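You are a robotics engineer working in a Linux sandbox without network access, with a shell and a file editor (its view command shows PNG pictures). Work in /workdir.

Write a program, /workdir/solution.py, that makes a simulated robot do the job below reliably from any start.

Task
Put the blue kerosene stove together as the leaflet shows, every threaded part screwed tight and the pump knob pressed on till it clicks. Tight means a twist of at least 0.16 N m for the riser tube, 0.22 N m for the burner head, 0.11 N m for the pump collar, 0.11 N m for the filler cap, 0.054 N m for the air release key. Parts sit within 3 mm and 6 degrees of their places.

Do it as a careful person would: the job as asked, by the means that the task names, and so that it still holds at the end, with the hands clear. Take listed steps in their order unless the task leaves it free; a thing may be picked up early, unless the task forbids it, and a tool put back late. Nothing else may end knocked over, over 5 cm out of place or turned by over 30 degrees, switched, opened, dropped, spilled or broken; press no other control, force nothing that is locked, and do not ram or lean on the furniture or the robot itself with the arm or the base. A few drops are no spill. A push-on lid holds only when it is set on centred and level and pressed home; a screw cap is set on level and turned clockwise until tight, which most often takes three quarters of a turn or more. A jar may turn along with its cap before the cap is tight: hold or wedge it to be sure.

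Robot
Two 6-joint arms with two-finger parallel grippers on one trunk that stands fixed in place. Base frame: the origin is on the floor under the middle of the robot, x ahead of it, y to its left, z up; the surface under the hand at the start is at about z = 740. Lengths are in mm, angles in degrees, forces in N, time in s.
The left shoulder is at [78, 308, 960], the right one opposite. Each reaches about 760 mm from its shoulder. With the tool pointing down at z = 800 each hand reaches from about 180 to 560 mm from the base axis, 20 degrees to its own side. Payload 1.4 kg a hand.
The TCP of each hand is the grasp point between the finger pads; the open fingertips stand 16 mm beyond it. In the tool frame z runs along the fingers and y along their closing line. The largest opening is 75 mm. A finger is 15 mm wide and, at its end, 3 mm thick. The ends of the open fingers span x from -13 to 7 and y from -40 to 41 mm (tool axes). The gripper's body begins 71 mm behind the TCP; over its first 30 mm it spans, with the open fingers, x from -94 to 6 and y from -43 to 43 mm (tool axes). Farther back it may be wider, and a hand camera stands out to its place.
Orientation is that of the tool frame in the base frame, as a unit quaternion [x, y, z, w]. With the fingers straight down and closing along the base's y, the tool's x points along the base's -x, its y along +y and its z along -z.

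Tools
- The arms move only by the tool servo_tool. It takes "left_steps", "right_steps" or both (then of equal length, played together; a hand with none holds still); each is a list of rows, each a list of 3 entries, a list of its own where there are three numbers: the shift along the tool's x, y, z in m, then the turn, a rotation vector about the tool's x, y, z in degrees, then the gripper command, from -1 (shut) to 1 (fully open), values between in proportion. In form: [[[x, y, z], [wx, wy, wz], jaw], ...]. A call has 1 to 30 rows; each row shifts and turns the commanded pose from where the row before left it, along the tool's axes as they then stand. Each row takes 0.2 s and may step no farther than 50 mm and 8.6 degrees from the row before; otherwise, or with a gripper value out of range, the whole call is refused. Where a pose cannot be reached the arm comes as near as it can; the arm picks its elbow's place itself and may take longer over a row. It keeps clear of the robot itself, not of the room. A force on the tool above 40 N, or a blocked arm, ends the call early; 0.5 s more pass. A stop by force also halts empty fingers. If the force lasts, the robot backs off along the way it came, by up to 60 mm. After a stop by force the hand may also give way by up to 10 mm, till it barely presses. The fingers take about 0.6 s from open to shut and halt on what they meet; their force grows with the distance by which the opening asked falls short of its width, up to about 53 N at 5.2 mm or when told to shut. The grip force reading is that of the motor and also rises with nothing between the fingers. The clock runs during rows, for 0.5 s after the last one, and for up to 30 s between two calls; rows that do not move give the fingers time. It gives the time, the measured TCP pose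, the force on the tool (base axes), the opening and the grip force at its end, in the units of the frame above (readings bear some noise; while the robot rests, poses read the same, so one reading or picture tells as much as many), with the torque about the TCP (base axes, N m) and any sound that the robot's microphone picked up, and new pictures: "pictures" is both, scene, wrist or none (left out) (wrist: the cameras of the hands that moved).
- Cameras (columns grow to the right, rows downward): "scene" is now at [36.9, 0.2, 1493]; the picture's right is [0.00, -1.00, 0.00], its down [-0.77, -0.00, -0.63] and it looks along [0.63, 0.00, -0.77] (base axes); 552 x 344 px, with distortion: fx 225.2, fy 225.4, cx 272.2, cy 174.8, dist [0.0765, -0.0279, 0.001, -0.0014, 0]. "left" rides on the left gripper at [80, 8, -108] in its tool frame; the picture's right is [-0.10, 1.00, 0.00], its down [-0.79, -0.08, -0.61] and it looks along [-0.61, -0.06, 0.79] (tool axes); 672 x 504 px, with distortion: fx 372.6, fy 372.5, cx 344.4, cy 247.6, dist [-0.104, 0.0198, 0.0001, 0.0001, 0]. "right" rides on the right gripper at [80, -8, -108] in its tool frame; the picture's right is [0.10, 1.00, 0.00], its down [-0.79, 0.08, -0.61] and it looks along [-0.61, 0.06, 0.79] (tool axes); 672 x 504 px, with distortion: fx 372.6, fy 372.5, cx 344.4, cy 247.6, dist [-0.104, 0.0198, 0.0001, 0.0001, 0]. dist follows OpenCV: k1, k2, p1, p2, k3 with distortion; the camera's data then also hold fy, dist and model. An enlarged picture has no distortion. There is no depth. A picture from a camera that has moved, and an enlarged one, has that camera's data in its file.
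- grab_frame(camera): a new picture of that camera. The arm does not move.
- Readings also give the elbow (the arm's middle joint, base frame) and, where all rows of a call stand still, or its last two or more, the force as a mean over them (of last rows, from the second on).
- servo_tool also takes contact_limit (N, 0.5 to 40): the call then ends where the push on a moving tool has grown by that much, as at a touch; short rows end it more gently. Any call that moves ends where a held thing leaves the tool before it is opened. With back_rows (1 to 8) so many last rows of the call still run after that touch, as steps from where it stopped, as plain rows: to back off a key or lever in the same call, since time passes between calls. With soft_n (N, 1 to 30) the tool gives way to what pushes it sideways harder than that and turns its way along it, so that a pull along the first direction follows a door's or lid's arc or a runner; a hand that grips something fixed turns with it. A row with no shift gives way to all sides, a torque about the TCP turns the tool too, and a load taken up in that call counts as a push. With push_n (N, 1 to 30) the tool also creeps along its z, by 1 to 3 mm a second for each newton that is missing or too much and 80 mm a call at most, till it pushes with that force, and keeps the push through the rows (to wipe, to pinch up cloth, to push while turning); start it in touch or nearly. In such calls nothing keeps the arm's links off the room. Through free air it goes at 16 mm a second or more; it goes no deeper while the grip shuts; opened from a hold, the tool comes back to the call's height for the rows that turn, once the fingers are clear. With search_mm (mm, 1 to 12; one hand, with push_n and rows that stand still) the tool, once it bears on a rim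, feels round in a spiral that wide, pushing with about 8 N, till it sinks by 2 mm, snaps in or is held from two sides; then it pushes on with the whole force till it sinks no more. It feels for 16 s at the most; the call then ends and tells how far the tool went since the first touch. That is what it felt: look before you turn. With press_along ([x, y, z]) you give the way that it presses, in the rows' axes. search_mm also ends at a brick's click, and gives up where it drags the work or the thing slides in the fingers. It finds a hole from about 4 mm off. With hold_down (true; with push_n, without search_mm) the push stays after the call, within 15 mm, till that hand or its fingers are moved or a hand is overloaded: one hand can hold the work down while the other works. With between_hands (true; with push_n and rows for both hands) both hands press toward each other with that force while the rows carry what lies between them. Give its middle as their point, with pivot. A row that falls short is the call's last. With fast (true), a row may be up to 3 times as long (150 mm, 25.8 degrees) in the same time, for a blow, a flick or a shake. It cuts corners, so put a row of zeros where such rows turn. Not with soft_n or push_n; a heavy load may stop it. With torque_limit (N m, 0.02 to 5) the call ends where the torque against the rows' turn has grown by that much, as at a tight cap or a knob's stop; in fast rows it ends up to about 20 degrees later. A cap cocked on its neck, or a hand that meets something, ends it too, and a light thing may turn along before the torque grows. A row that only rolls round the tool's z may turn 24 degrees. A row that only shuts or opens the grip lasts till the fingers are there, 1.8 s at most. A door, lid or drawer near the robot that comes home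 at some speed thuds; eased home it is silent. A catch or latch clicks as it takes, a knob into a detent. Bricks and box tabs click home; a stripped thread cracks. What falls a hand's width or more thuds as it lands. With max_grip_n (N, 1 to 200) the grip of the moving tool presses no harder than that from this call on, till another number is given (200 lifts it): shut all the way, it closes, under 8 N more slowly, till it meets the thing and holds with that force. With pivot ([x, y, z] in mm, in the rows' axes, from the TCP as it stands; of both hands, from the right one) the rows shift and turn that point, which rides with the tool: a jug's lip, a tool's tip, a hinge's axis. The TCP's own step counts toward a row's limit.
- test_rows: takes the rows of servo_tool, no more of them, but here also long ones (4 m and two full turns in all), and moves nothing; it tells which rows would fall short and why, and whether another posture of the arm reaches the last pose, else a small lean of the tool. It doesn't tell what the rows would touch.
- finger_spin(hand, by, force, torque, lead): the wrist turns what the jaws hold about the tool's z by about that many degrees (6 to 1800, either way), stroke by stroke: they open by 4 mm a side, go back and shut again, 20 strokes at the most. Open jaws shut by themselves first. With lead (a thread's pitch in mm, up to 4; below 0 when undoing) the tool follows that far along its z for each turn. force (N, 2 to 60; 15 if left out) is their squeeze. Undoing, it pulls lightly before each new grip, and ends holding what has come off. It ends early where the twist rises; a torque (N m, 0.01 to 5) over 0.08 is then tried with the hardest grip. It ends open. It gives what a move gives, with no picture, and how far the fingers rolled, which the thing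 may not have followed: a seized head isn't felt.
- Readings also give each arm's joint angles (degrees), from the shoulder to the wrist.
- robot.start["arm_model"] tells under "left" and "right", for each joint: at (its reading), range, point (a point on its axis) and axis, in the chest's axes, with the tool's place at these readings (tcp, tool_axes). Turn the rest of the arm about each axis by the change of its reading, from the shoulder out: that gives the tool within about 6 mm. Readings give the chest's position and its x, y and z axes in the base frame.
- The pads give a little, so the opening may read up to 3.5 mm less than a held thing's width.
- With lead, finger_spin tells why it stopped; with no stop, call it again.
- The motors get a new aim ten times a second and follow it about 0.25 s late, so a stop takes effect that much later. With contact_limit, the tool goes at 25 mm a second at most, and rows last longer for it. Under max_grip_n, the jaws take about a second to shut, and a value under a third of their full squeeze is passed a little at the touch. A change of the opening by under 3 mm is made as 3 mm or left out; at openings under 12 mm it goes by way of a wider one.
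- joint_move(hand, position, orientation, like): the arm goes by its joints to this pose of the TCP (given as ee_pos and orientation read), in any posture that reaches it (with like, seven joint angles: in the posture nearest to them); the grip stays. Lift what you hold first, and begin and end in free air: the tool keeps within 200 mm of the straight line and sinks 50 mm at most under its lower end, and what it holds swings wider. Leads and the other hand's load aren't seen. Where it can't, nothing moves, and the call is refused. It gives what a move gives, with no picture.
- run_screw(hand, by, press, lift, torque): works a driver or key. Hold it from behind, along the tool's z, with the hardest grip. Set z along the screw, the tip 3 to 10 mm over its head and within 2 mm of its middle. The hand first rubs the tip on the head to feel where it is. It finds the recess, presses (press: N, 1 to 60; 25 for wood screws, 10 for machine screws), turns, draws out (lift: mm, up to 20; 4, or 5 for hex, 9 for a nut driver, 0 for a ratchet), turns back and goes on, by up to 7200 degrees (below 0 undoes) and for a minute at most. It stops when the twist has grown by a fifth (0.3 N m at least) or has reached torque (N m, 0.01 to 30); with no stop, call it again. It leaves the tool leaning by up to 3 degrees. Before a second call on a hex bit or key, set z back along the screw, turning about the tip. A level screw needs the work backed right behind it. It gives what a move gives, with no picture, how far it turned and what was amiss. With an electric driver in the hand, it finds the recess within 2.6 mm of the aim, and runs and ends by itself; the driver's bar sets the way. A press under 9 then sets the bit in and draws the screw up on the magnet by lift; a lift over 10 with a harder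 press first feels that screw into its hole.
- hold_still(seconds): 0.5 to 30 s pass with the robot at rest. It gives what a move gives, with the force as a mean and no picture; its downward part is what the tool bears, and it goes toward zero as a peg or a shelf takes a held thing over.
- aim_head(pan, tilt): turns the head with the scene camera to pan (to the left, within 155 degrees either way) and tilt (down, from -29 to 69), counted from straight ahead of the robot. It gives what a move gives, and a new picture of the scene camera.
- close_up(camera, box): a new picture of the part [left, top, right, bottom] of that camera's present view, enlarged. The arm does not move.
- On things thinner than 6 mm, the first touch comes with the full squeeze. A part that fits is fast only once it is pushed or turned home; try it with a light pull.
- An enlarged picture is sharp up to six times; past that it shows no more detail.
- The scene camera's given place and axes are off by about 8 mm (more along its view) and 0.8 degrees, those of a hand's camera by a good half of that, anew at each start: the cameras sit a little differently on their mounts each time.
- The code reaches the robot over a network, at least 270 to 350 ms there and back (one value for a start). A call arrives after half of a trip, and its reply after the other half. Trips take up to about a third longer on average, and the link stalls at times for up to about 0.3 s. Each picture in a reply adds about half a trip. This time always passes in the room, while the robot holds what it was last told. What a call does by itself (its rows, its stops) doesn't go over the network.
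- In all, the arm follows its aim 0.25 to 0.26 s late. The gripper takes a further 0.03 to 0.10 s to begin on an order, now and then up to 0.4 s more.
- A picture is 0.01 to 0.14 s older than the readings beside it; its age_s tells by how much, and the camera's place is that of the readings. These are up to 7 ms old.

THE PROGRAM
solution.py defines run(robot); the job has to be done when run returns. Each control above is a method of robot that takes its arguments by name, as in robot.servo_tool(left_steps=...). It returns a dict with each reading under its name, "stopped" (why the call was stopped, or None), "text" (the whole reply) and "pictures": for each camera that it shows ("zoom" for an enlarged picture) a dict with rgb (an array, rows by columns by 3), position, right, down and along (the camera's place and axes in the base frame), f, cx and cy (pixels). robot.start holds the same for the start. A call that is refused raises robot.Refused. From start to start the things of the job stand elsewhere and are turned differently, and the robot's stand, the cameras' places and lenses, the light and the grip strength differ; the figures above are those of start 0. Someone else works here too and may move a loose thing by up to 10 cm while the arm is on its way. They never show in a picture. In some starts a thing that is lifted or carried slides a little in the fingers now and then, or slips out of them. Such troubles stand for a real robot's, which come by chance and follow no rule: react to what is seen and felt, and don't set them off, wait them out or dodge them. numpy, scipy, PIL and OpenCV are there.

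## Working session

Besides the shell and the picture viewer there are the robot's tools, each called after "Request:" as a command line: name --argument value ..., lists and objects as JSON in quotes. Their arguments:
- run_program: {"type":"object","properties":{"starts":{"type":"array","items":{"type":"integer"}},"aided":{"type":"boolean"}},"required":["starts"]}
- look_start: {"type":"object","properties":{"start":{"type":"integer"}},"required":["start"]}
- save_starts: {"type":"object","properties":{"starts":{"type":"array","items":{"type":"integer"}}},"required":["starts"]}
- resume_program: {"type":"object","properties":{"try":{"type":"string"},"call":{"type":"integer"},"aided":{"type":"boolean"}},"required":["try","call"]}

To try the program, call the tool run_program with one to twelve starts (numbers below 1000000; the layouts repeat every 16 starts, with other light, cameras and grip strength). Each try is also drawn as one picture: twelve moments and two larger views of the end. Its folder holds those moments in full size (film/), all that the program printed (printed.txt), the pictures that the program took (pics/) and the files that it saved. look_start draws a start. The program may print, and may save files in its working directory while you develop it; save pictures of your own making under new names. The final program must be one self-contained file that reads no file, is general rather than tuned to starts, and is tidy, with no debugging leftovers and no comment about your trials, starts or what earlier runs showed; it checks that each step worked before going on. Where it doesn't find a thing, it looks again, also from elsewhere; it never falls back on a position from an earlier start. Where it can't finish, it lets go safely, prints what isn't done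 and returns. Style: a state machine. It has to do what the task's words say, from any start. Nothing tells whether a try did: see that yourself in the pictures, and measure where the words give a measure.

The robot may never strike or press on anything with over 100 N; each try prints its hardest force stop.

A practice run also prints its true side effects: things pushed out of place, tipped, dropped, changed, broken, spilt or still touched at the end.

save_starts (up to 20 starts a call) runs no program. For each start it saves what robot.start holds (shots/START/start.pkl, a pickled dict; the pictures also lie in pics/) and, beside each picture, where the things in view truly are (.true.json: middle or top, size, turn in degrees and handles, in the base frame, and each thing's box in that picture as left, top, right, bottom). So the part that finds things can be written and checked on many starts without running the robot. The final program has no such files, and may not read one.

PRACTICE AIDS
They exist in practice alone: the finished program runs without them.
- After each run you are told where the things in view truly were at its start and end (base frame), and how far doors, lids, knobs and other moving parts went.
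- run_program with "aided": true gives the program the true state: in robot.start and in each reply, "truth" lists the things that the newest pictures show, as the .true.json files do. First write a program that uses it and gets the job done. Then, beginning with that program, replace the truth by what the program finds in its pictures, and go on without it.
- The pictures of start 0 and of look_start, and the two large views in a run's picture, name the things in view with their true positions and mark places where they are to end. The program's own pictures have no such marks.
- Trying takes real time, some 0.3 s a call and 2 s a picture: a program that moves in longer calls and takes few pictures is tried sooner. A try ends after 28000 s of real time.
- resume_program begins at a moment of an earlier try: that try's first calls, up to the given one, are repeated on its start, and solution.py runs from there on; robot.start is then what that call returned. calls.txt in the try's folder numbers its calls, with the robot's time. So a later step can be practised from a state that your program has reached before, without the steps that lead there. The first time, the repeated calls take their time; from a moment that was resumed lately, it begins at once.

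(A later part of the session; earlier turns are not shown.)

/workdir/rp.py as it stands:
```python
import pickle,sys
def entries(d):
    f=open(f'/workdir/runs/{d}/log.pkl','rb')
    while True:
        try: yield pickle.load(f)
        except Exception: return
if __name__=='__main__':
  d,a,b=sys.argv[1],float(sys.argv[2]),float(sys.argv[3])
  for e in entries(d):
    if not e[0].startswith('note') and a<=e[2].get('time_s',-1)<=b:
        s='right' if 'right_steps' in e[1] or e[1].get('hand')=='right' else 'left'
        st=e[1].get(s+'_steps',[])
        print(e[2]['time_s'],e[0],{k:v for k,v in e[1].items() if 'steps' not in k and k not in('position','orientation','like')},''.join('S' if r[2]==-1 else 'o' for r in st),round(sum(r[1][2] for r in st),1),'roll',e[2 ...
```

```bash
cd /workdir; cat mock.py; cat tp.py; cat dv2.py; cat xp2.py; cat ed.py; ls
```

```text
"kinematic stand-in for the robot with drawn pictures, to catch slips of the pen before a real run"
import sys,os,pickle,json,glob,runpy,time; sys.path[:0]=['/workdir','/workdir/src']
from l_job import *
class Refused(Exception): pass
COL=np.array([(40,45,55),(110,84,60),(45,75,125),(125,98,42),(130,128,120),(150,150,150),(40,38,36),(170,50,42),(50,50,48),(12,12,12),(70,50,40)],np.float32)
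class Mock:
    Refused=Refused
    def __init__(s,n):
        s.start=pickle.load(open(f'/workdir/shots/{n%16}/start.pkl','rb')); s.t=0; s.pics=0; tr={}
        for f in glob.glob(f'/workdir/shots/{n%16}/pics/*.true.json'): tr.update({t['name']:t for t in json.load(open(f))['things']})
        t=tr['stove tank']; s.tank=Thing(TANK,standing([*(vec(*t['centre'])-68.3*toward(t['yaw']))[:2],t['yaw']]))
        t=tr['stove leg rack']; rk=flat_pose(vec(*t['centre'][:2],740)-12.4*toward(t['yaw']+90),t['yaw'])
        s.things=[s.tank,Thing(RACK,rk),Thing(PLUNGER,rk@RACK_PLUNGER)]+[Thing(LEG,rk@l) for l in RACK_LEGS]
        for k in LOOSE_KINDS:
            t=tr.get(k.name,dict(centre=(450,-420),yaw=0)); s.things.append(Thing(k,flat_pose((*t['centre'][:2],740),t['yaw'])))
        s.r={k:v for k,v in s.start.items() if k!='pictures'}; s.T={h:read_pose(s.start,h) for h in SIDES}
        s.mount={h:inverse(s.T[h])@View(s.start['pictures'][h]).told for h in SIDES}; s.held={h:None for h in SIDES}; s.head=(0,50.7); s.spin=0
    def step(s,h,jaw):
        T=s.T[h]; w=37.5*(jaw+1)
        if s.held[h] and w>s.held[h][2]:
            t=s.held[h][0]; s.held[h]=None
            if t.place[2]<743: t.set(standing([*t.place[:2],yaw_of(t.frame)]))
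            for seat in SEATS:
                F=s.tank.frame@seat.local
                if seat.kind is t.kind and norm(F[:3,3]-t.place)<14: t.set(flat_pose(F[:3,3],yaw_of(t.frame)))
        if not s.held[h] and w<1:
            P=apply(T,(0,0,8)); c=[(norm(apply(t.frame,f[:3,3])-P),t,wd) for t in s.things for f,wd in t.kind.holds]
            c+=[(norm(apply(s.tank.frame,p)-P),s.tank,w_) for p,w_ in ((SOCKETS[1][:3,3]-12*UP,17.5),(BARREL-7*UP,23))]
            d,t,wd=min(c,key=lambda x:x[0])
            if d<(30 if t is s.tank else 9): s.held[h]=(t,inverse(T)@t.frame,wd)
        if s.held[h]:
            t,g,w=s.held[h]; w-=1.5
            if t is not s.tank or h=='left': t.set(T@g)
        s.r[h+'_grip_width']=w
    def servo_tool(s,fast=False,**k):
        n=0; s.r.pop('heard',None); s.grip=k.get('max_grip_n',getattr(s,'grip',200)); s.cam=getattr(s,'cam',False)
        for h,sg in SIDES.items():
            if len(k.get(h+'_steps',[]))>30: raise Refused('long')
            for sh,w,j in k.get(h+'_steps',[]):
                m=3 if fast else 1
                if norm(sh)>.05*m or norm(w)>8.6*m or abs(j)>1: raise Refused(str((sh,w,j)))
                s.C=getattr(s,'C',dict(s.T)); s.C[h]=s.C[h]@pose(np.array(sh)*1000,turn(w)); n=len(k[h+'_steps'])
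                B=vec(59.9,300*sg-.1,960.1); q=joints_for(B,s.T[h],True); o=joints_for(B,s.C[h],True)-vec(0,0,-.5,.3,0,0)
                if s.held[h] and s.held[h][0] is s.tank: q=o
                else: q=np.clip(q,o-USUAL_FRICTION,o+USUAL_FRICTION)
                t=s.held[h] and s.held[h][0]
                if t and t is not s.tank and j==-1:
                    seat=min((x for x in SEATS if x.kind is t.kind),key=lambda x:norm((s.tank.frame@x.local)[:3,3]-t.place)); F=s.tank.frame@seat.local
                    if norm((F[:3,3]-t.place)[:2])<15:
                        foot=apply(tool_at(B,q),s.held[h][1][:3,3]); floor=F[2,3]+(seat.entry-4.2 if seat.threaded else 0)
                        if t.kind is KNOB and foot[2]<floor-20: s.r['heard']='click'
                        if foot[2]<floor: q=joints_for(B,shifted(tool_at(B,q),(floor-foot[2])*UP),True)
                        d=(F[:3,3]-foot)*(1,1,0)
                        if foot[2]<F[2,3]+(37 if t.kind is COLLAR else seat.entry)-1 and norm(d)>2.5: q=joints_for(B,shifted(tool_at(B,q),d-2.5*unit(d)),True)
                        t.spin=getattr(t,'spin',0)+max(q[5]-joints_for(B,s.T[h],True)[5],0)
                        if t.spin>(700 if t.kind is RISER else seat.turns) and seat.threaded: q[5]=min(q[5],max(joints_for(B,s.T[h],True)[5],o[5]-(3.5 if s.grip<100 else 6))); s.cam=t.kind is KEY
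                s.T[h]=tool_at(B,q); s.step(h,j)
                if s.cam and j==-1: s.r[h+'_grip_width']=9
                if j>-1: s.cam=False
            q=joints_for(vec(59.9,300*sg-.1,960.1),s.T[h],True)*[-sg,1,1,1,sg,-sg]+[0,0,0,0,90,0]
            s.r[h+'_joint angles']=list(np.insert(q,2,0)); s.r[h+'_ee_pos']=list(s.T[h][:3,3]); s.r[h+'_orientation']=list(Rotation.from_matrix(s.T[h][:3,:3]).as_quat())
        s.t+=.85+.2*n; assert s.t<2500; s.r['time_s']=round(s.t,1); s.r["left_wrist_force"]=s.r["right_wrist_force"]=[0,0,0]; s.r["stopped"]=None; s.r['text']=''; return dict(s.r)
    def finger_spin(s,**k): return s.servo_tool()
    def test_rows(s,**k): return {"text":"","pictures":{}}
    def joint_move(s,hand,position,orientation,like=None):
        s.C=getattr(s,'C',dict(s.T)); s.C[hand]=s.T[hand]=pose(position,Rotation.from_quat(orientation).as_matrix()); return s.servo_tool()
    def picture(s,camera,box=None):
        s.t+=.5; s.pics+=1; p=dict(s.start['pictures'][camera])
        F=s.T[camera]@s.mount[camera] if camera in SIDES else pose(p['position'],turn([0,0,s.head[0]])@turn([0,s.head[1],0])@np.array([[0,0,1],[-1,0,0],[0,-1,0]]))
        p.update(position=F[:3,3],right=F[:3,0],down=F[:3,1],along=F[:3,2]); H,W=p['rgb'].shape[:2]
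        if box:
            m=W/(box[2]-box[0]); p.update(f=p['f']*m,fy=p['f']*m,cx=(p['cx']-box[0])*m,cy=(p['cy']-box[1])*m,dist=[0]*5)
        v=View(p); rays=v.rays(np.stack(np.meshgrid(np.arange(W),np.arange(H)),-1))
        d,m=cast([(t.kind.shapes,t.frame) for t in s.things]+([(gripper_shapes(s.r[camera+'_grip_width']),s.T[camera])] if camera in SIDES else []),v.eye,rays,TABLE)
        P=(rays*np.minimum(d,3000)[:,None]).reshape(H,W,3); n=unit(np.cross(np.gradient(P,axis=0),np.gradient(P,axis=1)))
        p['rgb']=np.clip(COL[m].reshape(H,W,3)*(0.8+0.3*n@unit(vec(-.3,.4,1)))[...,None],0,255).astype(np.uint8); return p
    def aim_head(s,pan,tilt): s.head=pan,tilt; return dict(s.r,pictures={'scene':s.picture('scene')})
    def grab_frame(s,camera): return {'pictures':{camera:s.picture(camera)}}
    def close_up(s,camera,box): return {'pictures':{'zoom':s.picture(camera,box)}}
for n in map(int,sys.argv[1:]):
    d=f'/workdir/runs/mock_start{n}'; os.system(f'rm -rf {d}'); os.makedirs(d); os.chdir(d); m=Mock(n); t=time.process_time()
    runpy.run_path('/workdir/solution.py')['run'](m); sys.stdout=sys.__stdout__; print(n,'sim',round(m.t),'pics',m.pics,'cpu',round(time.process_time()-t))
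import sys; sys.path[:0]=['/workdir','/workdir/src']
from i_plans import *
import pickle,json,glob,time
KINDS={k.name:k for k in list(globals().values()) if isinstance(k,Kind)}
class R: pass
def world(n):
    r=R(); r.start=pickle.load(open(f'/workdir/shots/{n}/start.pkl','rb'))
    tr={}
    for f in glob.glob(f'/workdir/shots/{n}/pics/*.true.json'):
        for t in json.load(open(f))['things']: tr[t['name']]=t
    b=Bench(r); L=Hand(r,'left',b); Rr=Hand(r,'right',b)
    t=tr['stove tank']; b.tank=Tank(b.belief,standing([*(vec(*t['centre'])-68.3*toward(t['yaw']))[:2],t['yaw']]))
    t=tr['stove leg rack']; b.rack=Thing(RACK,flat_pose(vec(*t['centre'][:2],740)-12.4*toward(t['yaw']+90),t['yaw']))
    b.legs=[Thing(LEG,l,b.rack) for l in RACK_LEGS]; b.parts[PLUNGER]=Thing(PLUNGER,RACK_PLUNGER,b.rack)
    for k in LOOSE_KINDS:
        if k.name in tr: t=tr[k.name]; b.parts[k]=Thing(k,flat_pose((*t['centre'][:2],740),t['yaw']))
    return b,L,Rr
if __name__=='__main__':
  for n in range(16):
    b,L,Rr=world(n); t=time.time(); p=haul_plan(b,L,Rr)
    if not p: print(n,'NONE',b.tank.place,b.rack.place); continue
    h,way=p; e=h.at(1)
    print(n,len(b.parts),b.tank.place[:2],e[:2,3],round(yaw_of(e)),h.bow,round(h.gap_to(b.rack)),[p.kind.name[-6:] for p in way],[(round(yaw_of(g@pose(rotation=TOOL_DOWN))),round(180-lean_of(g))) for g in h.grips.values()],round(time.time()-t,1))
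from dv import *
from k_fitting import *
import pickle,glob
KINDS={k.name:k for k in list(globals().values()) if isinstance(k,Kind)}
def loadd(d):
    out=[]
    with open(glob.glob(f'/workdir/runs/{d}')[0]+'/log.pkl','rb') as f:
        while True:
            try: out.append(pickle.load(f))
            except EOFError: return out
def noted(d,only=None):
    "views with the notes that follow them, by picture number"
    out={}; last=None; state=None
    for n,k,r in loadd(d):
        if 'truth' in r: state=r
        for c,p in r.get('pictures',{}).items(): last=p
        if n=='note:view' and (only is None or last['n'] in only):
            v=View(rgb(last)); v.frame=k['frame']; v.note=k; v.state=state; v.n=last['n']
            v.gripper=[(gripper_shapes(k['width']),k['tool'])] if k.get('tool') is not None else []
            v.things=[Thing(KINDS[a],b) for a,b in k['things']]; out[last['n']]=v
    return out
def overlay(v,things=None,s=1.0,crop=None,grip=True):
    things=v.things if things is None else things
    Es=[Edges(v,t.kind.shapes,t.frame,v.gripper+[(o.kind.shapes,o.frame) for o in things if o is not t],TABLE,4) for t in things]
    if grip and v.gripper: Es.append(Edges(v,finger_shapes(v.note['width']),v.note['tool'],[(o.kind.shapes,o.frame) for o in things],TABLE,4))
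    return draw(v,Es,s,crop=crop)
def side(ims,name='a',cols=None):
    cols=cols or len(ims); H=max(i.shape[0] for i in ims); W=max(i.shape[1] for i in ims)
    ims=[cv2.copyMakeBorder(i,0,H-i.shape[0],0,W-i.shape[1],0) for i in ims]; ims+=[ims[0]*0]*(-len(ims)%cols)
    cv2.imwrite(f'/workdir/v/{name}.png',np.vstack([np.hstack(ims[i:i+cols]) for i in range(0,len(ims),cols)]))
import traceback, devlog, os
PLAN={ # start: (groups, wreck kinds)
 320:('B',''),324:('BF',''),330:('B','riser'),
 322:('LF',''),328:('LF','key'),323:('LP',''),
 327:('FP','filler'),329:('FP','key'),321:('FP','key'),
 331:('P','collar'),325:('FP',''),333:('LP',''),
 0:('BL','riser'),4:('F','key'),3:('F','key')}
SUB=dict(B=SEATS[:5],L=SEATS[5:9],F=SEATS[9:11],P=SEATS[11:])
def wreck(f):
    hand=f.hand
    if not f.seat.threaded or not any(w in f.name for w in PLAN[DEV.start][1].split()): return
    if f.seat.kind is KEY:
        t=DEV.truth(KEY.name,NECK[:2]); hand.let_go(40)
        at=wrap(yaw_of(f.goal)-yaw_of(f.bench.tank.frame)-t[4]-f.sweep[0]-80,180)+f.sweep[0]+80 if t!='-' else 0
        hand.follow([hand.joints_for(f.tool(f.offset[2],a)) for a in np.linspace(f.angle,at,10)[1:]],fast=True)
    hand.shut(max_grip_n=200); r0=hand.joints[5]; T=.1
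    for n in range(14):
        o=hand.order.copy(); o[5]=hand.joints[5]+hand.sag[5]+hand.friction[5]+T/.1745+.3
        hand.send(hand.rows([o,o])); tw=(hand.order-hand.joints-hand.sag-hand.friction)[5]*.1745
        DEV.say(f' WRECK {tw:.2f} rolled {hand.joints[5]-r0:.1f} w {hand.width}',DEV.truth(f.name,f.seat.local[:2,3])[2:],DEV.truth('tank')[2:3])
        if tw>1.2 or 'crack' in hand.sounds: break
        T=max(tw,0)*1.25+.1
def verdict(f,v):
    t=DEV.truth(f.name,f.seat.local[:2,3])
    ok=t!='-' and norm(t[1]-f.seat.local[:2,3])<2.5 and t[2]<f.seat.local[2,3]+f.seat.entry-1.2
    DEV.say(' VERDICT',f.name,bool(v),'truly',bool(ok))
def run(robot):
    global MOST_SETBACKS,SEARCH_PATTERN
    devlog.Log.limit=850 if 'mock' not in os.getcwd() else 2400; robot=DEV.begin(robot); job=Job(robot)
    DEV.hooks.update(wreck=wreck,verdict=verdict,press_on=lambda f,v:DEV.start in (327,331))
    MOST_SETBACKS=2; SEARCH_PATTERN=SEARCH_PATTERN[:7]; groups=[SUB[g] for g in PLAN[DEV.start][0]]
    job.seats=[s for g in groups for s in g]
    for _ in range(4):
        try:
            try: job.run()
            except Exception: DEV.say(traceback.format_exc())
            job.finish()
        except devlog.Cut: DEV.say('CUT'); break
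        except Exception: DEV.say(traceback.format_exc())
        if not job.seats or job.stage not in (job.fetch,job.check): break
        bad=next(g for g in groups if job.seat in g); DEV.say('SKIP',job.seat.kind.name)
        job.seats=[s for s in job.seats if s not in bad]; job.setbacks=0; job.stage=job.fetch
import re,sys
def sub(f,a,b,n=1):
    p='/workdir/src/'+f; s=open(p).read()
    assert s.count(a)>=1,(f,a[:60])
    assert n==0 or s.count(a)==n,(f,a[:60],s.count(a))
    open(p,'w').write(s.replace(a,b))
def cut(f,start,end,new=''):
    "replace from start up to (not including) end"
    p='/workdir/src/'+f; s=open(p).read(); i=s.index(start); j=s.index(end,i+1) if end else len(s)
    open(p,'w').write(s[:i]+new+s[j:])
__pycache__
an1.py
an2.py
an3.py
an4.py
an5.py
bias.py
build.py
col1.py
devlog.py
devtap.py
dv.py
dv2.py
ed.py
exp.py
exp2.py
far.py
fin.py
fit2.py
fit_finger.py
fit_part.py
fit_tank.py
ih.py
ih2.py
inh.py
ins.sh
jl.py
leg3.py
leg4.py
lg.sh
lib0.py
m0.txt
m13.txt
mock.py
mont.py
mover.py
ov.py
pa.py
pics
r0.txt
r1.txt
reach.py
refit.py
rod.py
rp.py
runs
shots
shv.py
slips.py
solution.py
src
src_017
src_018
src_021
src_022
start0
t1.py
t13.py
t2.py
tankmv.py
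th.py
tl.py
tp.py
trk.py
ts1.py
v
why.py
xp1.py
xp2.py
xp3.py
yawt.py
yawt2.py
```

```bash
cd /workdir && cat slips.py; timeout 600 python3 slips.py '022_*' 2>&1 | cut -c1-220 | head -60; cat leg4.py; cat devlog.py
```

```text
import glob,sys,os,numpy as np
from rp import entries
for d in sorted(glob.glob('runs/'+sys.argv[1])):
    n=os.path.basename(d)
    if not os.path.exists(d+'/log.pkl'): continue
    E=[e for e in entries(n) if not e[0].startswith('note')]
    grips=0; tg={}
    for i,e in enumerate(E):
        r=e[2]
        for s in('left','right'):
            st=e[1].get(s+'_steps')
            if st and all(x[2]==-1 for x in st) and len(st)==2 and not any(st[0][0]) and r[s+'_grip_width']>2: tg[s]=(r['time_s'],np.array(r[s+'_ee_pos']),r.get('truth')); grips+=1
        if 'left the tool' in (r.get('stopped') or ''):
            s='left' if 'left hand' in r['stopped'] else 'right'
            t0,p0,T0=tg.get(s,(0,np.zeros(3),None))
            p=np.array(r[s+'_ee_pos'])
            what=''
            if T0:
                a=min((t for t in T0 if t['name'] not in('stove tank','rack')),key=lambda t:np.linalg.norm(np.array(t['centre'])-p0))
                L=[t for e2 in E[i+2:i+4] for t in e2[2].get('truth',[]) if t['name']==a['name']]
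                b=min(L,key=lambda t:np.linalg.norm(np.array(t['centre'])-p)) if L else None
                what=(a['name'],a['centre'],b and (b['centre'],b['foot_top_z'],b['tilt']))
            print(n,r['time_s'],s,'dt',round(r['time_s']-t0,1),'moved',(p-p0).round(),what)
    print('  ',n,'grips',grips,'t',E[-1][2].get('time_s'))
022_start400 960.9 left dt 2.2 moved [ 5.  4. 43.] ('stove leg', [309.0, 109.0, 827.0], ([314.0, 107.0, 827.0], [749.0, 904.0], 1))
022_start400 1568.7 right dt 187.7 moved [-180.  201.  117.] ('pump collar', [526.0, -306.0, 748.0], ([338.0, -122.0, 859.0], [851.0, 866.0], 0))
   022_start400 grips 19 t 1647.4
022_start401 294.2 right dt 2.5 moved [-22.  -2.  35.] ('outer burner cap', [623.0, -232.0, 754.0], ([604.0, -233.0, 754.0], [740.0, 768.0], 0))
022_start401 726.5 right dt 174.1 moved [-60. 341. 106.] ('burner head', [380.0, -266.0, 763.0], ([334.0, 62.0, 842.0], [801.0, 882.0], 51))
   022_start401 grips 10 t None
   022_start402 grips 12 t None
022_start403 237.9 right dt 5.1 moved [ -61. -185.   60.] ('outer burner cap', [614.0, -203.0, 754.0], ([593.0, -218.0, 754.0], [740.0, 768.0], 180))
022_start403 303.6 right dt 2.8 moved [ 3. -0. 65.] ('riser tube', [335.0, -315.0, 769.0], ([377.0, -332.0, 753.0], [739.0, 766.0], 91))
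   022_start403 grips 12 t 1646.4
   022_start404 grips 19 t 1625.5
   022_start405 grips 14 t 583.9
   022_start407 grips 21 t 1881.4
022_start409 93.1 right dt 2.6 moved [ 1. -1. 46.] ('priming cup', [356.0, -140.0, 747.0], ([357.0, -139.0, 746.0], [740.0, 753.0], 0))
022_start409 663.2 right dt 5.9 moved [  36. -125.   90.] ('priming cup', [319.0, -206.0, 747.0], ([334.0, -276.0, 746.0], [740.0, 753.0], 0))
022_start409 1968.0 left dt 2.7 moved [-0. -0. 38.] ('stove leg', [453.0, 320.0, 827.0], ([454.0, 321.0, 827.0], [749.0, 904.0], 2))
   022_start409 grips 13 t 2515.9
   022_start411 grips 21 t 1829.7
   022_start412 grips 10 t None
   022_start413 grips 13 t 2502.1
022_start414 328.6 right dt 2.6 moved [-3.  2. 52.] ('riser tube', [298.0, -403.0, 769.0], ([293.0, -401.0, 785.0], [756.0, 814.0], 1))
   022_start414 grips 10 t None
from tp import *
from l_job import SEATS
DEV.say=lambda *a:None
H=[('s0',flat_pose(135*UP,0),7.6),('s180',flat_pose(135*UP,180),7.6),('l0',flat_pose(108*UP,0),7.6),('l180',flat_pose(108*UP,180),7.6),('x90',flat_pose((-13.35,0,139.5),90),36.5),('x270',flat_pose((-13.35,0,139.5),270),36.5)]
P=(-20,-10,0,10,20,28,35)
print('RACK: min slack (gap) per hold/pitch, best leg')
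for n in range(16):
    b,L,R=world(n); out=[]
    for name,h,w in H:
        if name in('s0','l0','x90'): pass
        o=''
        for p in P:
            best=-99
            for leg in b.legs:
                g=Grasp(L,leg,h,w,p); T=(g.tool,g.before(g.back),g.lifted)
                s=min(joint_slack(L.joints_for(t)) for t in T)
                if s>-3 and min(L.gap(t,L.outline(g.jaw),b.posts([leg])) for t in T)>3: best=max(best,s)
            if best>-3: o+=f' {p}:{best:.0f}'
        if o: out.append(name+' '+' '.join(o.split()[:3]))
    print(n,b.rack.place[:2].round(),round(yaw_of(b.rack.frame)),'|'.join(out))
print('SOCKET -60')
b,L,R=world(0)
for k in list(b.parts): 
    if k is not PLUNGER: del b.parts[k]
for place in [(322,40,-90),(334,30,-90),(345,20,-90),(345,20,-82),(340,25,-98),(355,10,-90)]:
    b.tank=Tank(b.belief,standing(place))
    for s in SEATS[:5]: b.parts[s.kind]=Thing(s.kind,s.local,b.tank)
    out=[]
    for name,h,w in H:
        o=''
        for p in P:
            g=Grasp(L,b.legs[0],h,w,p); T=[shifted(b.tank.frame@SEATS[5].local,z*UP)@g.local for z in (4,52)]
            s=min(joint_slack(L.joints_for(t)) for t in T); gp=min(L.gap(t,L.outline(w+10),b.posts([b.legs[0]])) for t in T)
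            if s>-3 and gp>-5: o+=f' {p}:{s:.0f}/{gp:.0f}'
        if o and name not in('s0','l0'): out.append(name+o)
    print(place,'|'.join(out))
import pickle, os, cv2, time
import re
KNOWN=re.compile(r'(text|time_s|(left|right)(_ee_pos|_orientation|_wrist_|_grip_|_joint angles|_elbow|_mean force| joints allow)|chest |head pan|truth|arm_model|pictures|real|taken|stops so far|[0-9.]+ times;)')
class Cut(BaseException): pass
class Log:
    say=None; limit=1200
    """wraps robot; appends (name,args,reply without rgb) to log.pkl; own copies of the pictures in p/"""
    def __init__(s,robot):
        s._r=robot; s.start=robot.start; s.Refused=robot.Refused; s._f=open('log.pkl','ab'); s._n=0; s.calls=0; s.last=dict(robot.start)
        os.makedirs('p',exist_ok=True); s._rec('start',{},robot.start)
    def _rec(s,name,k,r):
        d={a:b for a,b in r.items() if a!='pictures'}; d['pictures']={}
        for c,p in (r.get('pictures') or {}).items():
            s._n+=1; p['n']=s._n
            p['file']=os.path.abspath(f'p/{s._n:03d}_{k.get("camera",c)[0]}{"z" if c=="zoom" else ""}.png')
            cv2.imwrite(p['file'],p['rgb'][:,:,::-1],[cv2.IMWRITE_PNG_COMPRESSION,1])
            d['pictures'][c]={a:b for a,b in p.items() if a!='rgb'}
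        d['call']=s.calls
        pickle.dump((name,k,d),s._f); s._f.flush()
    def note(s,tag,**k):
        pickle.dump(('note:'+tag,k,{'call':s.calls}),s._f); s._f.flush()
    def __getattr__(s,name):
        f=getattr(s._r,name)
        def g(**k):
            s.calls+=1
            if s.last.get('time_s',0)>s.limit or s.calls>1500: raise Cut()
            t=time.time(); r=f(**k); r['real']=time.time()-t; s._rec(name,k,r); s.last.update({a:b for a,b in r.items() if a in('time_s','truth')})
            odd={a:b for a,b in r.items() if not KNOWN.match(a) and b is not None}
            if odd and s.say: s.say('REPLY',name,odd)
            return r
        return g
def rundir(run):
    import glob
    return glob.glob(f'/workdir/runs/{int(run):03d}_*')[0]
def load(run):
    import glob, json
    d=rundir(run); out=[]
    with open(d+'/log.pkl','rb') as f:
        while True:
            try: e=pickle.load(f)
            except EOFError: break
            for c,p in e[2].get('pictures',{}).items():
                if 'file' not in p:
                    for j in glob.glob(f'{d}/pics/*_{c}.json'):
                        m=json.load(open(j))
                        if m['position']==list(p['position']) and m['cx']==p['cx'] and m['cy']==p['cy']: p['file']=j[:-4]+'png'
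            out.append(e)
    return out
def rgb(p):
    if 'rgb' not in p: p['rgb']=cv2.imread(p['file'])[:,:,::-1].copy()
    return p
```

```bash
cd /workdir && cat > sl2.py <<'E'
import glob,sys,os,numpy as np
from rp import entries
for d in sorted(glob.glob('runs/'+sys.argv[1])):
    n=os.path.basename(d)
    if not os.path.exists(d+'/log.pkl'): continue
    E=[e for e in entries(n) if not e[0].startswith('note')]
    for i,e in enumerate(E):
        r=e[2]
        if 'left the tool' in (r.get('stopped') or ''):
            s='left' if 'left hand' in r['stopped'] else 'right'
            print(n,r['time_s'],[x[2].get(s+'_grip_width') for x in E[i-1:i+4]],r['stopped'][:150],r.get('heard'))
E
python3 sl2.py '022_*'; cat ins.sh; cat shv.py | head -40
```

```text
022_start400 960.9 [36.3, 0.0, 0.0, 22.1, 22.1] stopped in row 6 (left hand): the held thing left the tool; the commanded pose is now the measured one None
022_start400 1568.7 [12.2, 0.0, 0.0, 45.5, 45.5] stopped in row 1 (right hand): the held thing left the tool; the commanded pose is now the measured one None
022_start401 294.2 [39.6, 0.0, 0.0, 0.0, 22.0] stopped in row 7 (right hand): the held thing left the tool; the commanded pose is now the measured one None
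022_start401 726.5 [49.5, 16.9, 15.2, 15.0, 37.0] stopped in row 22 (right hand): the held thing left the tool; the commanded pose is now the measured one None
022_start403 237.9 [39.3, 0.0, 0.0, 0.0, 22.1] stopped in row 5 (right hand): the held thing left the tool; the commanded pose is now the measured one None
022_start403 303.6 [24.8, 0.0, 0.0, 0.0, 22.1] stopped in row 8 (right hand): the held thing left the tool; the commanded pose is now the measured one None
022_start409 93.1 [46.5, 0.0, 0.0, 0.0, 22.1] stopped in row 6 (right hand): the held thing left the tool; the commanded pose is now the measured one None
022_start409 663.2 [47.9, 0.0, 0.0, 0.0, 22.1] stopped in row 7 (right hand): the held thing left the tool; the commanded pose is now the measured one thud
022_start409 1968.0 [36.4, 0.0, 0.0, 22.1, 22.1] stopped in row 6 (left hand): the held thing left the tool; the commanded pose is now the measured one None
022_start414 328.6 [24.5, 6.5, 6.5, 6.5, 28.6] stopped in row 6 (right hand): the held thing left the tool; the commanded pose is now the measured one None
#!/bin/bash
# ins.sh start t0 t1 [regex]
awk -v a=$2 -v b=$3 '{t=$1+0; if(t>=a&&t<=b) print}' /workdir/runs/${RUN:-022}_start$1/dev.txt | grep "${4:-landed\|shove\|lower\|stirred\|measured\|SETBACK\|in hand\|shut\|REPLY\|tip \|SITS}" | sed 's/ c[0-9]* / /; s/  */ /g; s/\.0 / /g; s/ \.00/ 0/g; s/-\.00/0/g' | cut -c1-${W:-130}
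import glob,sys,re,collections
out=collections.defaultdict(list)
for d in sorted(glob.glob('runs/'+sys.argv[1])):
    name=None; cur=None
    for l in open(d+'/dev.txt'):
        m=re.match(r'(\d+)s c(\d+) p(\d+) (.*)',l)
        if not m: continue
        s=m[4].strip()
        if s.startswith('====='): name=s[6:]
        elif s.startswith('landed'):
            v=re.search(r'\[(.*?)\]',s)[1].split(); cur=[f"{d[-3:]} {m[1]:>4} L{float(v[2]):.1f}"]; out[name].append(cur)
        elif s.startswith('shove') and cur:
            w=s.split(); cur.append(f"{float(w[2]):.1f}/{float(w[4]):.1f}")
        elif s.startswith('VERDICT') and cur: cur.append('=> '+s.split()[-3][0]+s.split()[-1][0])
for k in sys.argv[2:]:
    for n,L in out.items():
        if k in n:
            print('##',n)
            for c in L: print(' '.join(c).replace('-0.','-.').replace(' 0.',' .'))
```

```bash
cd /workdir && python3 shv.py '022_*' collar filler inner outer | cut -c1-120
```

```text
## pump collar
400 1405 L37.9 8.6/-.2 9.2/-.2 13.4/-4.5 => FF
400 1428 L37.5 6.5/0.1 8.1/0.2 8.7/0.3 13.7/-6.0 => FF
400 1448 L37.9 6.3/-.1 7.0/-.1 10.2/-7.8 => FF
400 1471 L36.1 7.6/0.1 10.3/-.1 14.8/-1.6 15.2/-2.3 => TF
400 1494 L9.4 .4/-.0 1.0/-.1 5.5/-1.4 6.0/-1.3 => TF
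403  934 L35.6 1.3/0.2 5.2/0.4 13.1/-4.9 => TF
403  958 L7.8 1.0/0.0 3.1/-1.3 3.7/-1.3 3.7/-1.7 => TT
404 1445 L36.9 2.3/-.0 8.6/-.1 12.5/-4.5 => TF
404 1470 L9.2 .3/-.2 .7/-.3 4.0/-4.6 => TT
407 1706 L36.2 4.5/-.4 10.1/-.4 14.0/-3.3 => TF
407 1732 L8.6 .6/-.0 4.2/-2.4 => TT
411 1640 L36.2 3.8/-.0 9.7/-.1 13.2/-3.4 => TF
411 1667 L9.9 .8/-.1 1.2/-.1 4.7/-1.8 5.1/-1.8 => TT
## filler cap
400 1028 L9.5 5.5/-1.3 5.6/-1.3 6.0/-1.5 6.4/-1.5 => TT
403  533 L9.4 .6/0.2 6.0/-2.9 => TT
404 1069 L9.6 5.8/-1.2 6.4/-1.3 6.7/-1.4 7.1/-1.6 => TT
407 1368 L9.3 .6/-.0 5.7/-1.0 6.2/-1.1 6.5/-1.1 => TT
409 2178 L10.3 .6/-.3 5.8/-.3 8.1/-.5 16.7/-.6
409 2194 L9.5 4.0/-2.1 => TF
411 1224 L11.3 6.0/-1.1 6.3/-1.3 6.6/-1.2 6.8/-1.1 => FF
411 1246 L11.1 3.4/-2.3 => FF
411 1265 L10.6 5.1/-.9 5.4/-1.2 5.8/-1.2 6.0/-1.1 => FF
411 1296 L10.0 5.4/-.6 5.7/-.6 6.0/-.6 6.3/-.8 => TT
## inner burner cap
400  613 L11.2 .4/0.0 4.1/-.7 4.4/-.8 5.0/-.9 => TT
402 1056 L8.3 2.5/-3.0 => TT
404  617 L11.0 .2/0.0 5.7/-.8 6.0/-.8 6.0/-1.0 => TT
407  957 L10.7 .1/-.0 4.2/-.8 4.8/-3.3 => TT
409 1079 L9.1 3.1/-4.3 => TT
411  732 L9.4 3.2/-3.4 => TT
412  662 L9.4 3.6/-3.9 => TT
413  806 L11.6 1.9/-1.8 3.5/-3.8 => TT
## outer burner cap
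400  680 L7.1 .8/-.3 1.8/-.2 3.6/-.4 6.7/-.6 => TT
402 1117 L7.8 1.4/0.1 2.2/0.1 2.6/0.1 13.8/0.3
402 1138 L7.6 1.3/-.1 2.2/0.1 2.7/0.1 5.6/0.1 => FF
402 1156 L7.4 1.7/0.1 2.5/0.1 6.9/-6.1 => TT
404  686 L5.9 1.6/0.2 5.3/0.2 5.9/0.2 7.4/-.1 => TT
407 1024 L5.5 1.4/0.3 6.6/-3.8 => TT
411  827 L5.9 1.0/0.0 1.7/0.0 3.4/0.1 3.9/-.1 => FF
411  852 L5.7 1.8/0.0 3.9/0.3 4.3/0.2 4.8/-.2 => FF
411  872 L5.4 1.7/-.2 2.0/-.3 5.3/-4.5 => TT
413  861 L7.3 .3/-.1 1.4/-.3 2.6/-.6 8.9/-3.0 => TT
```

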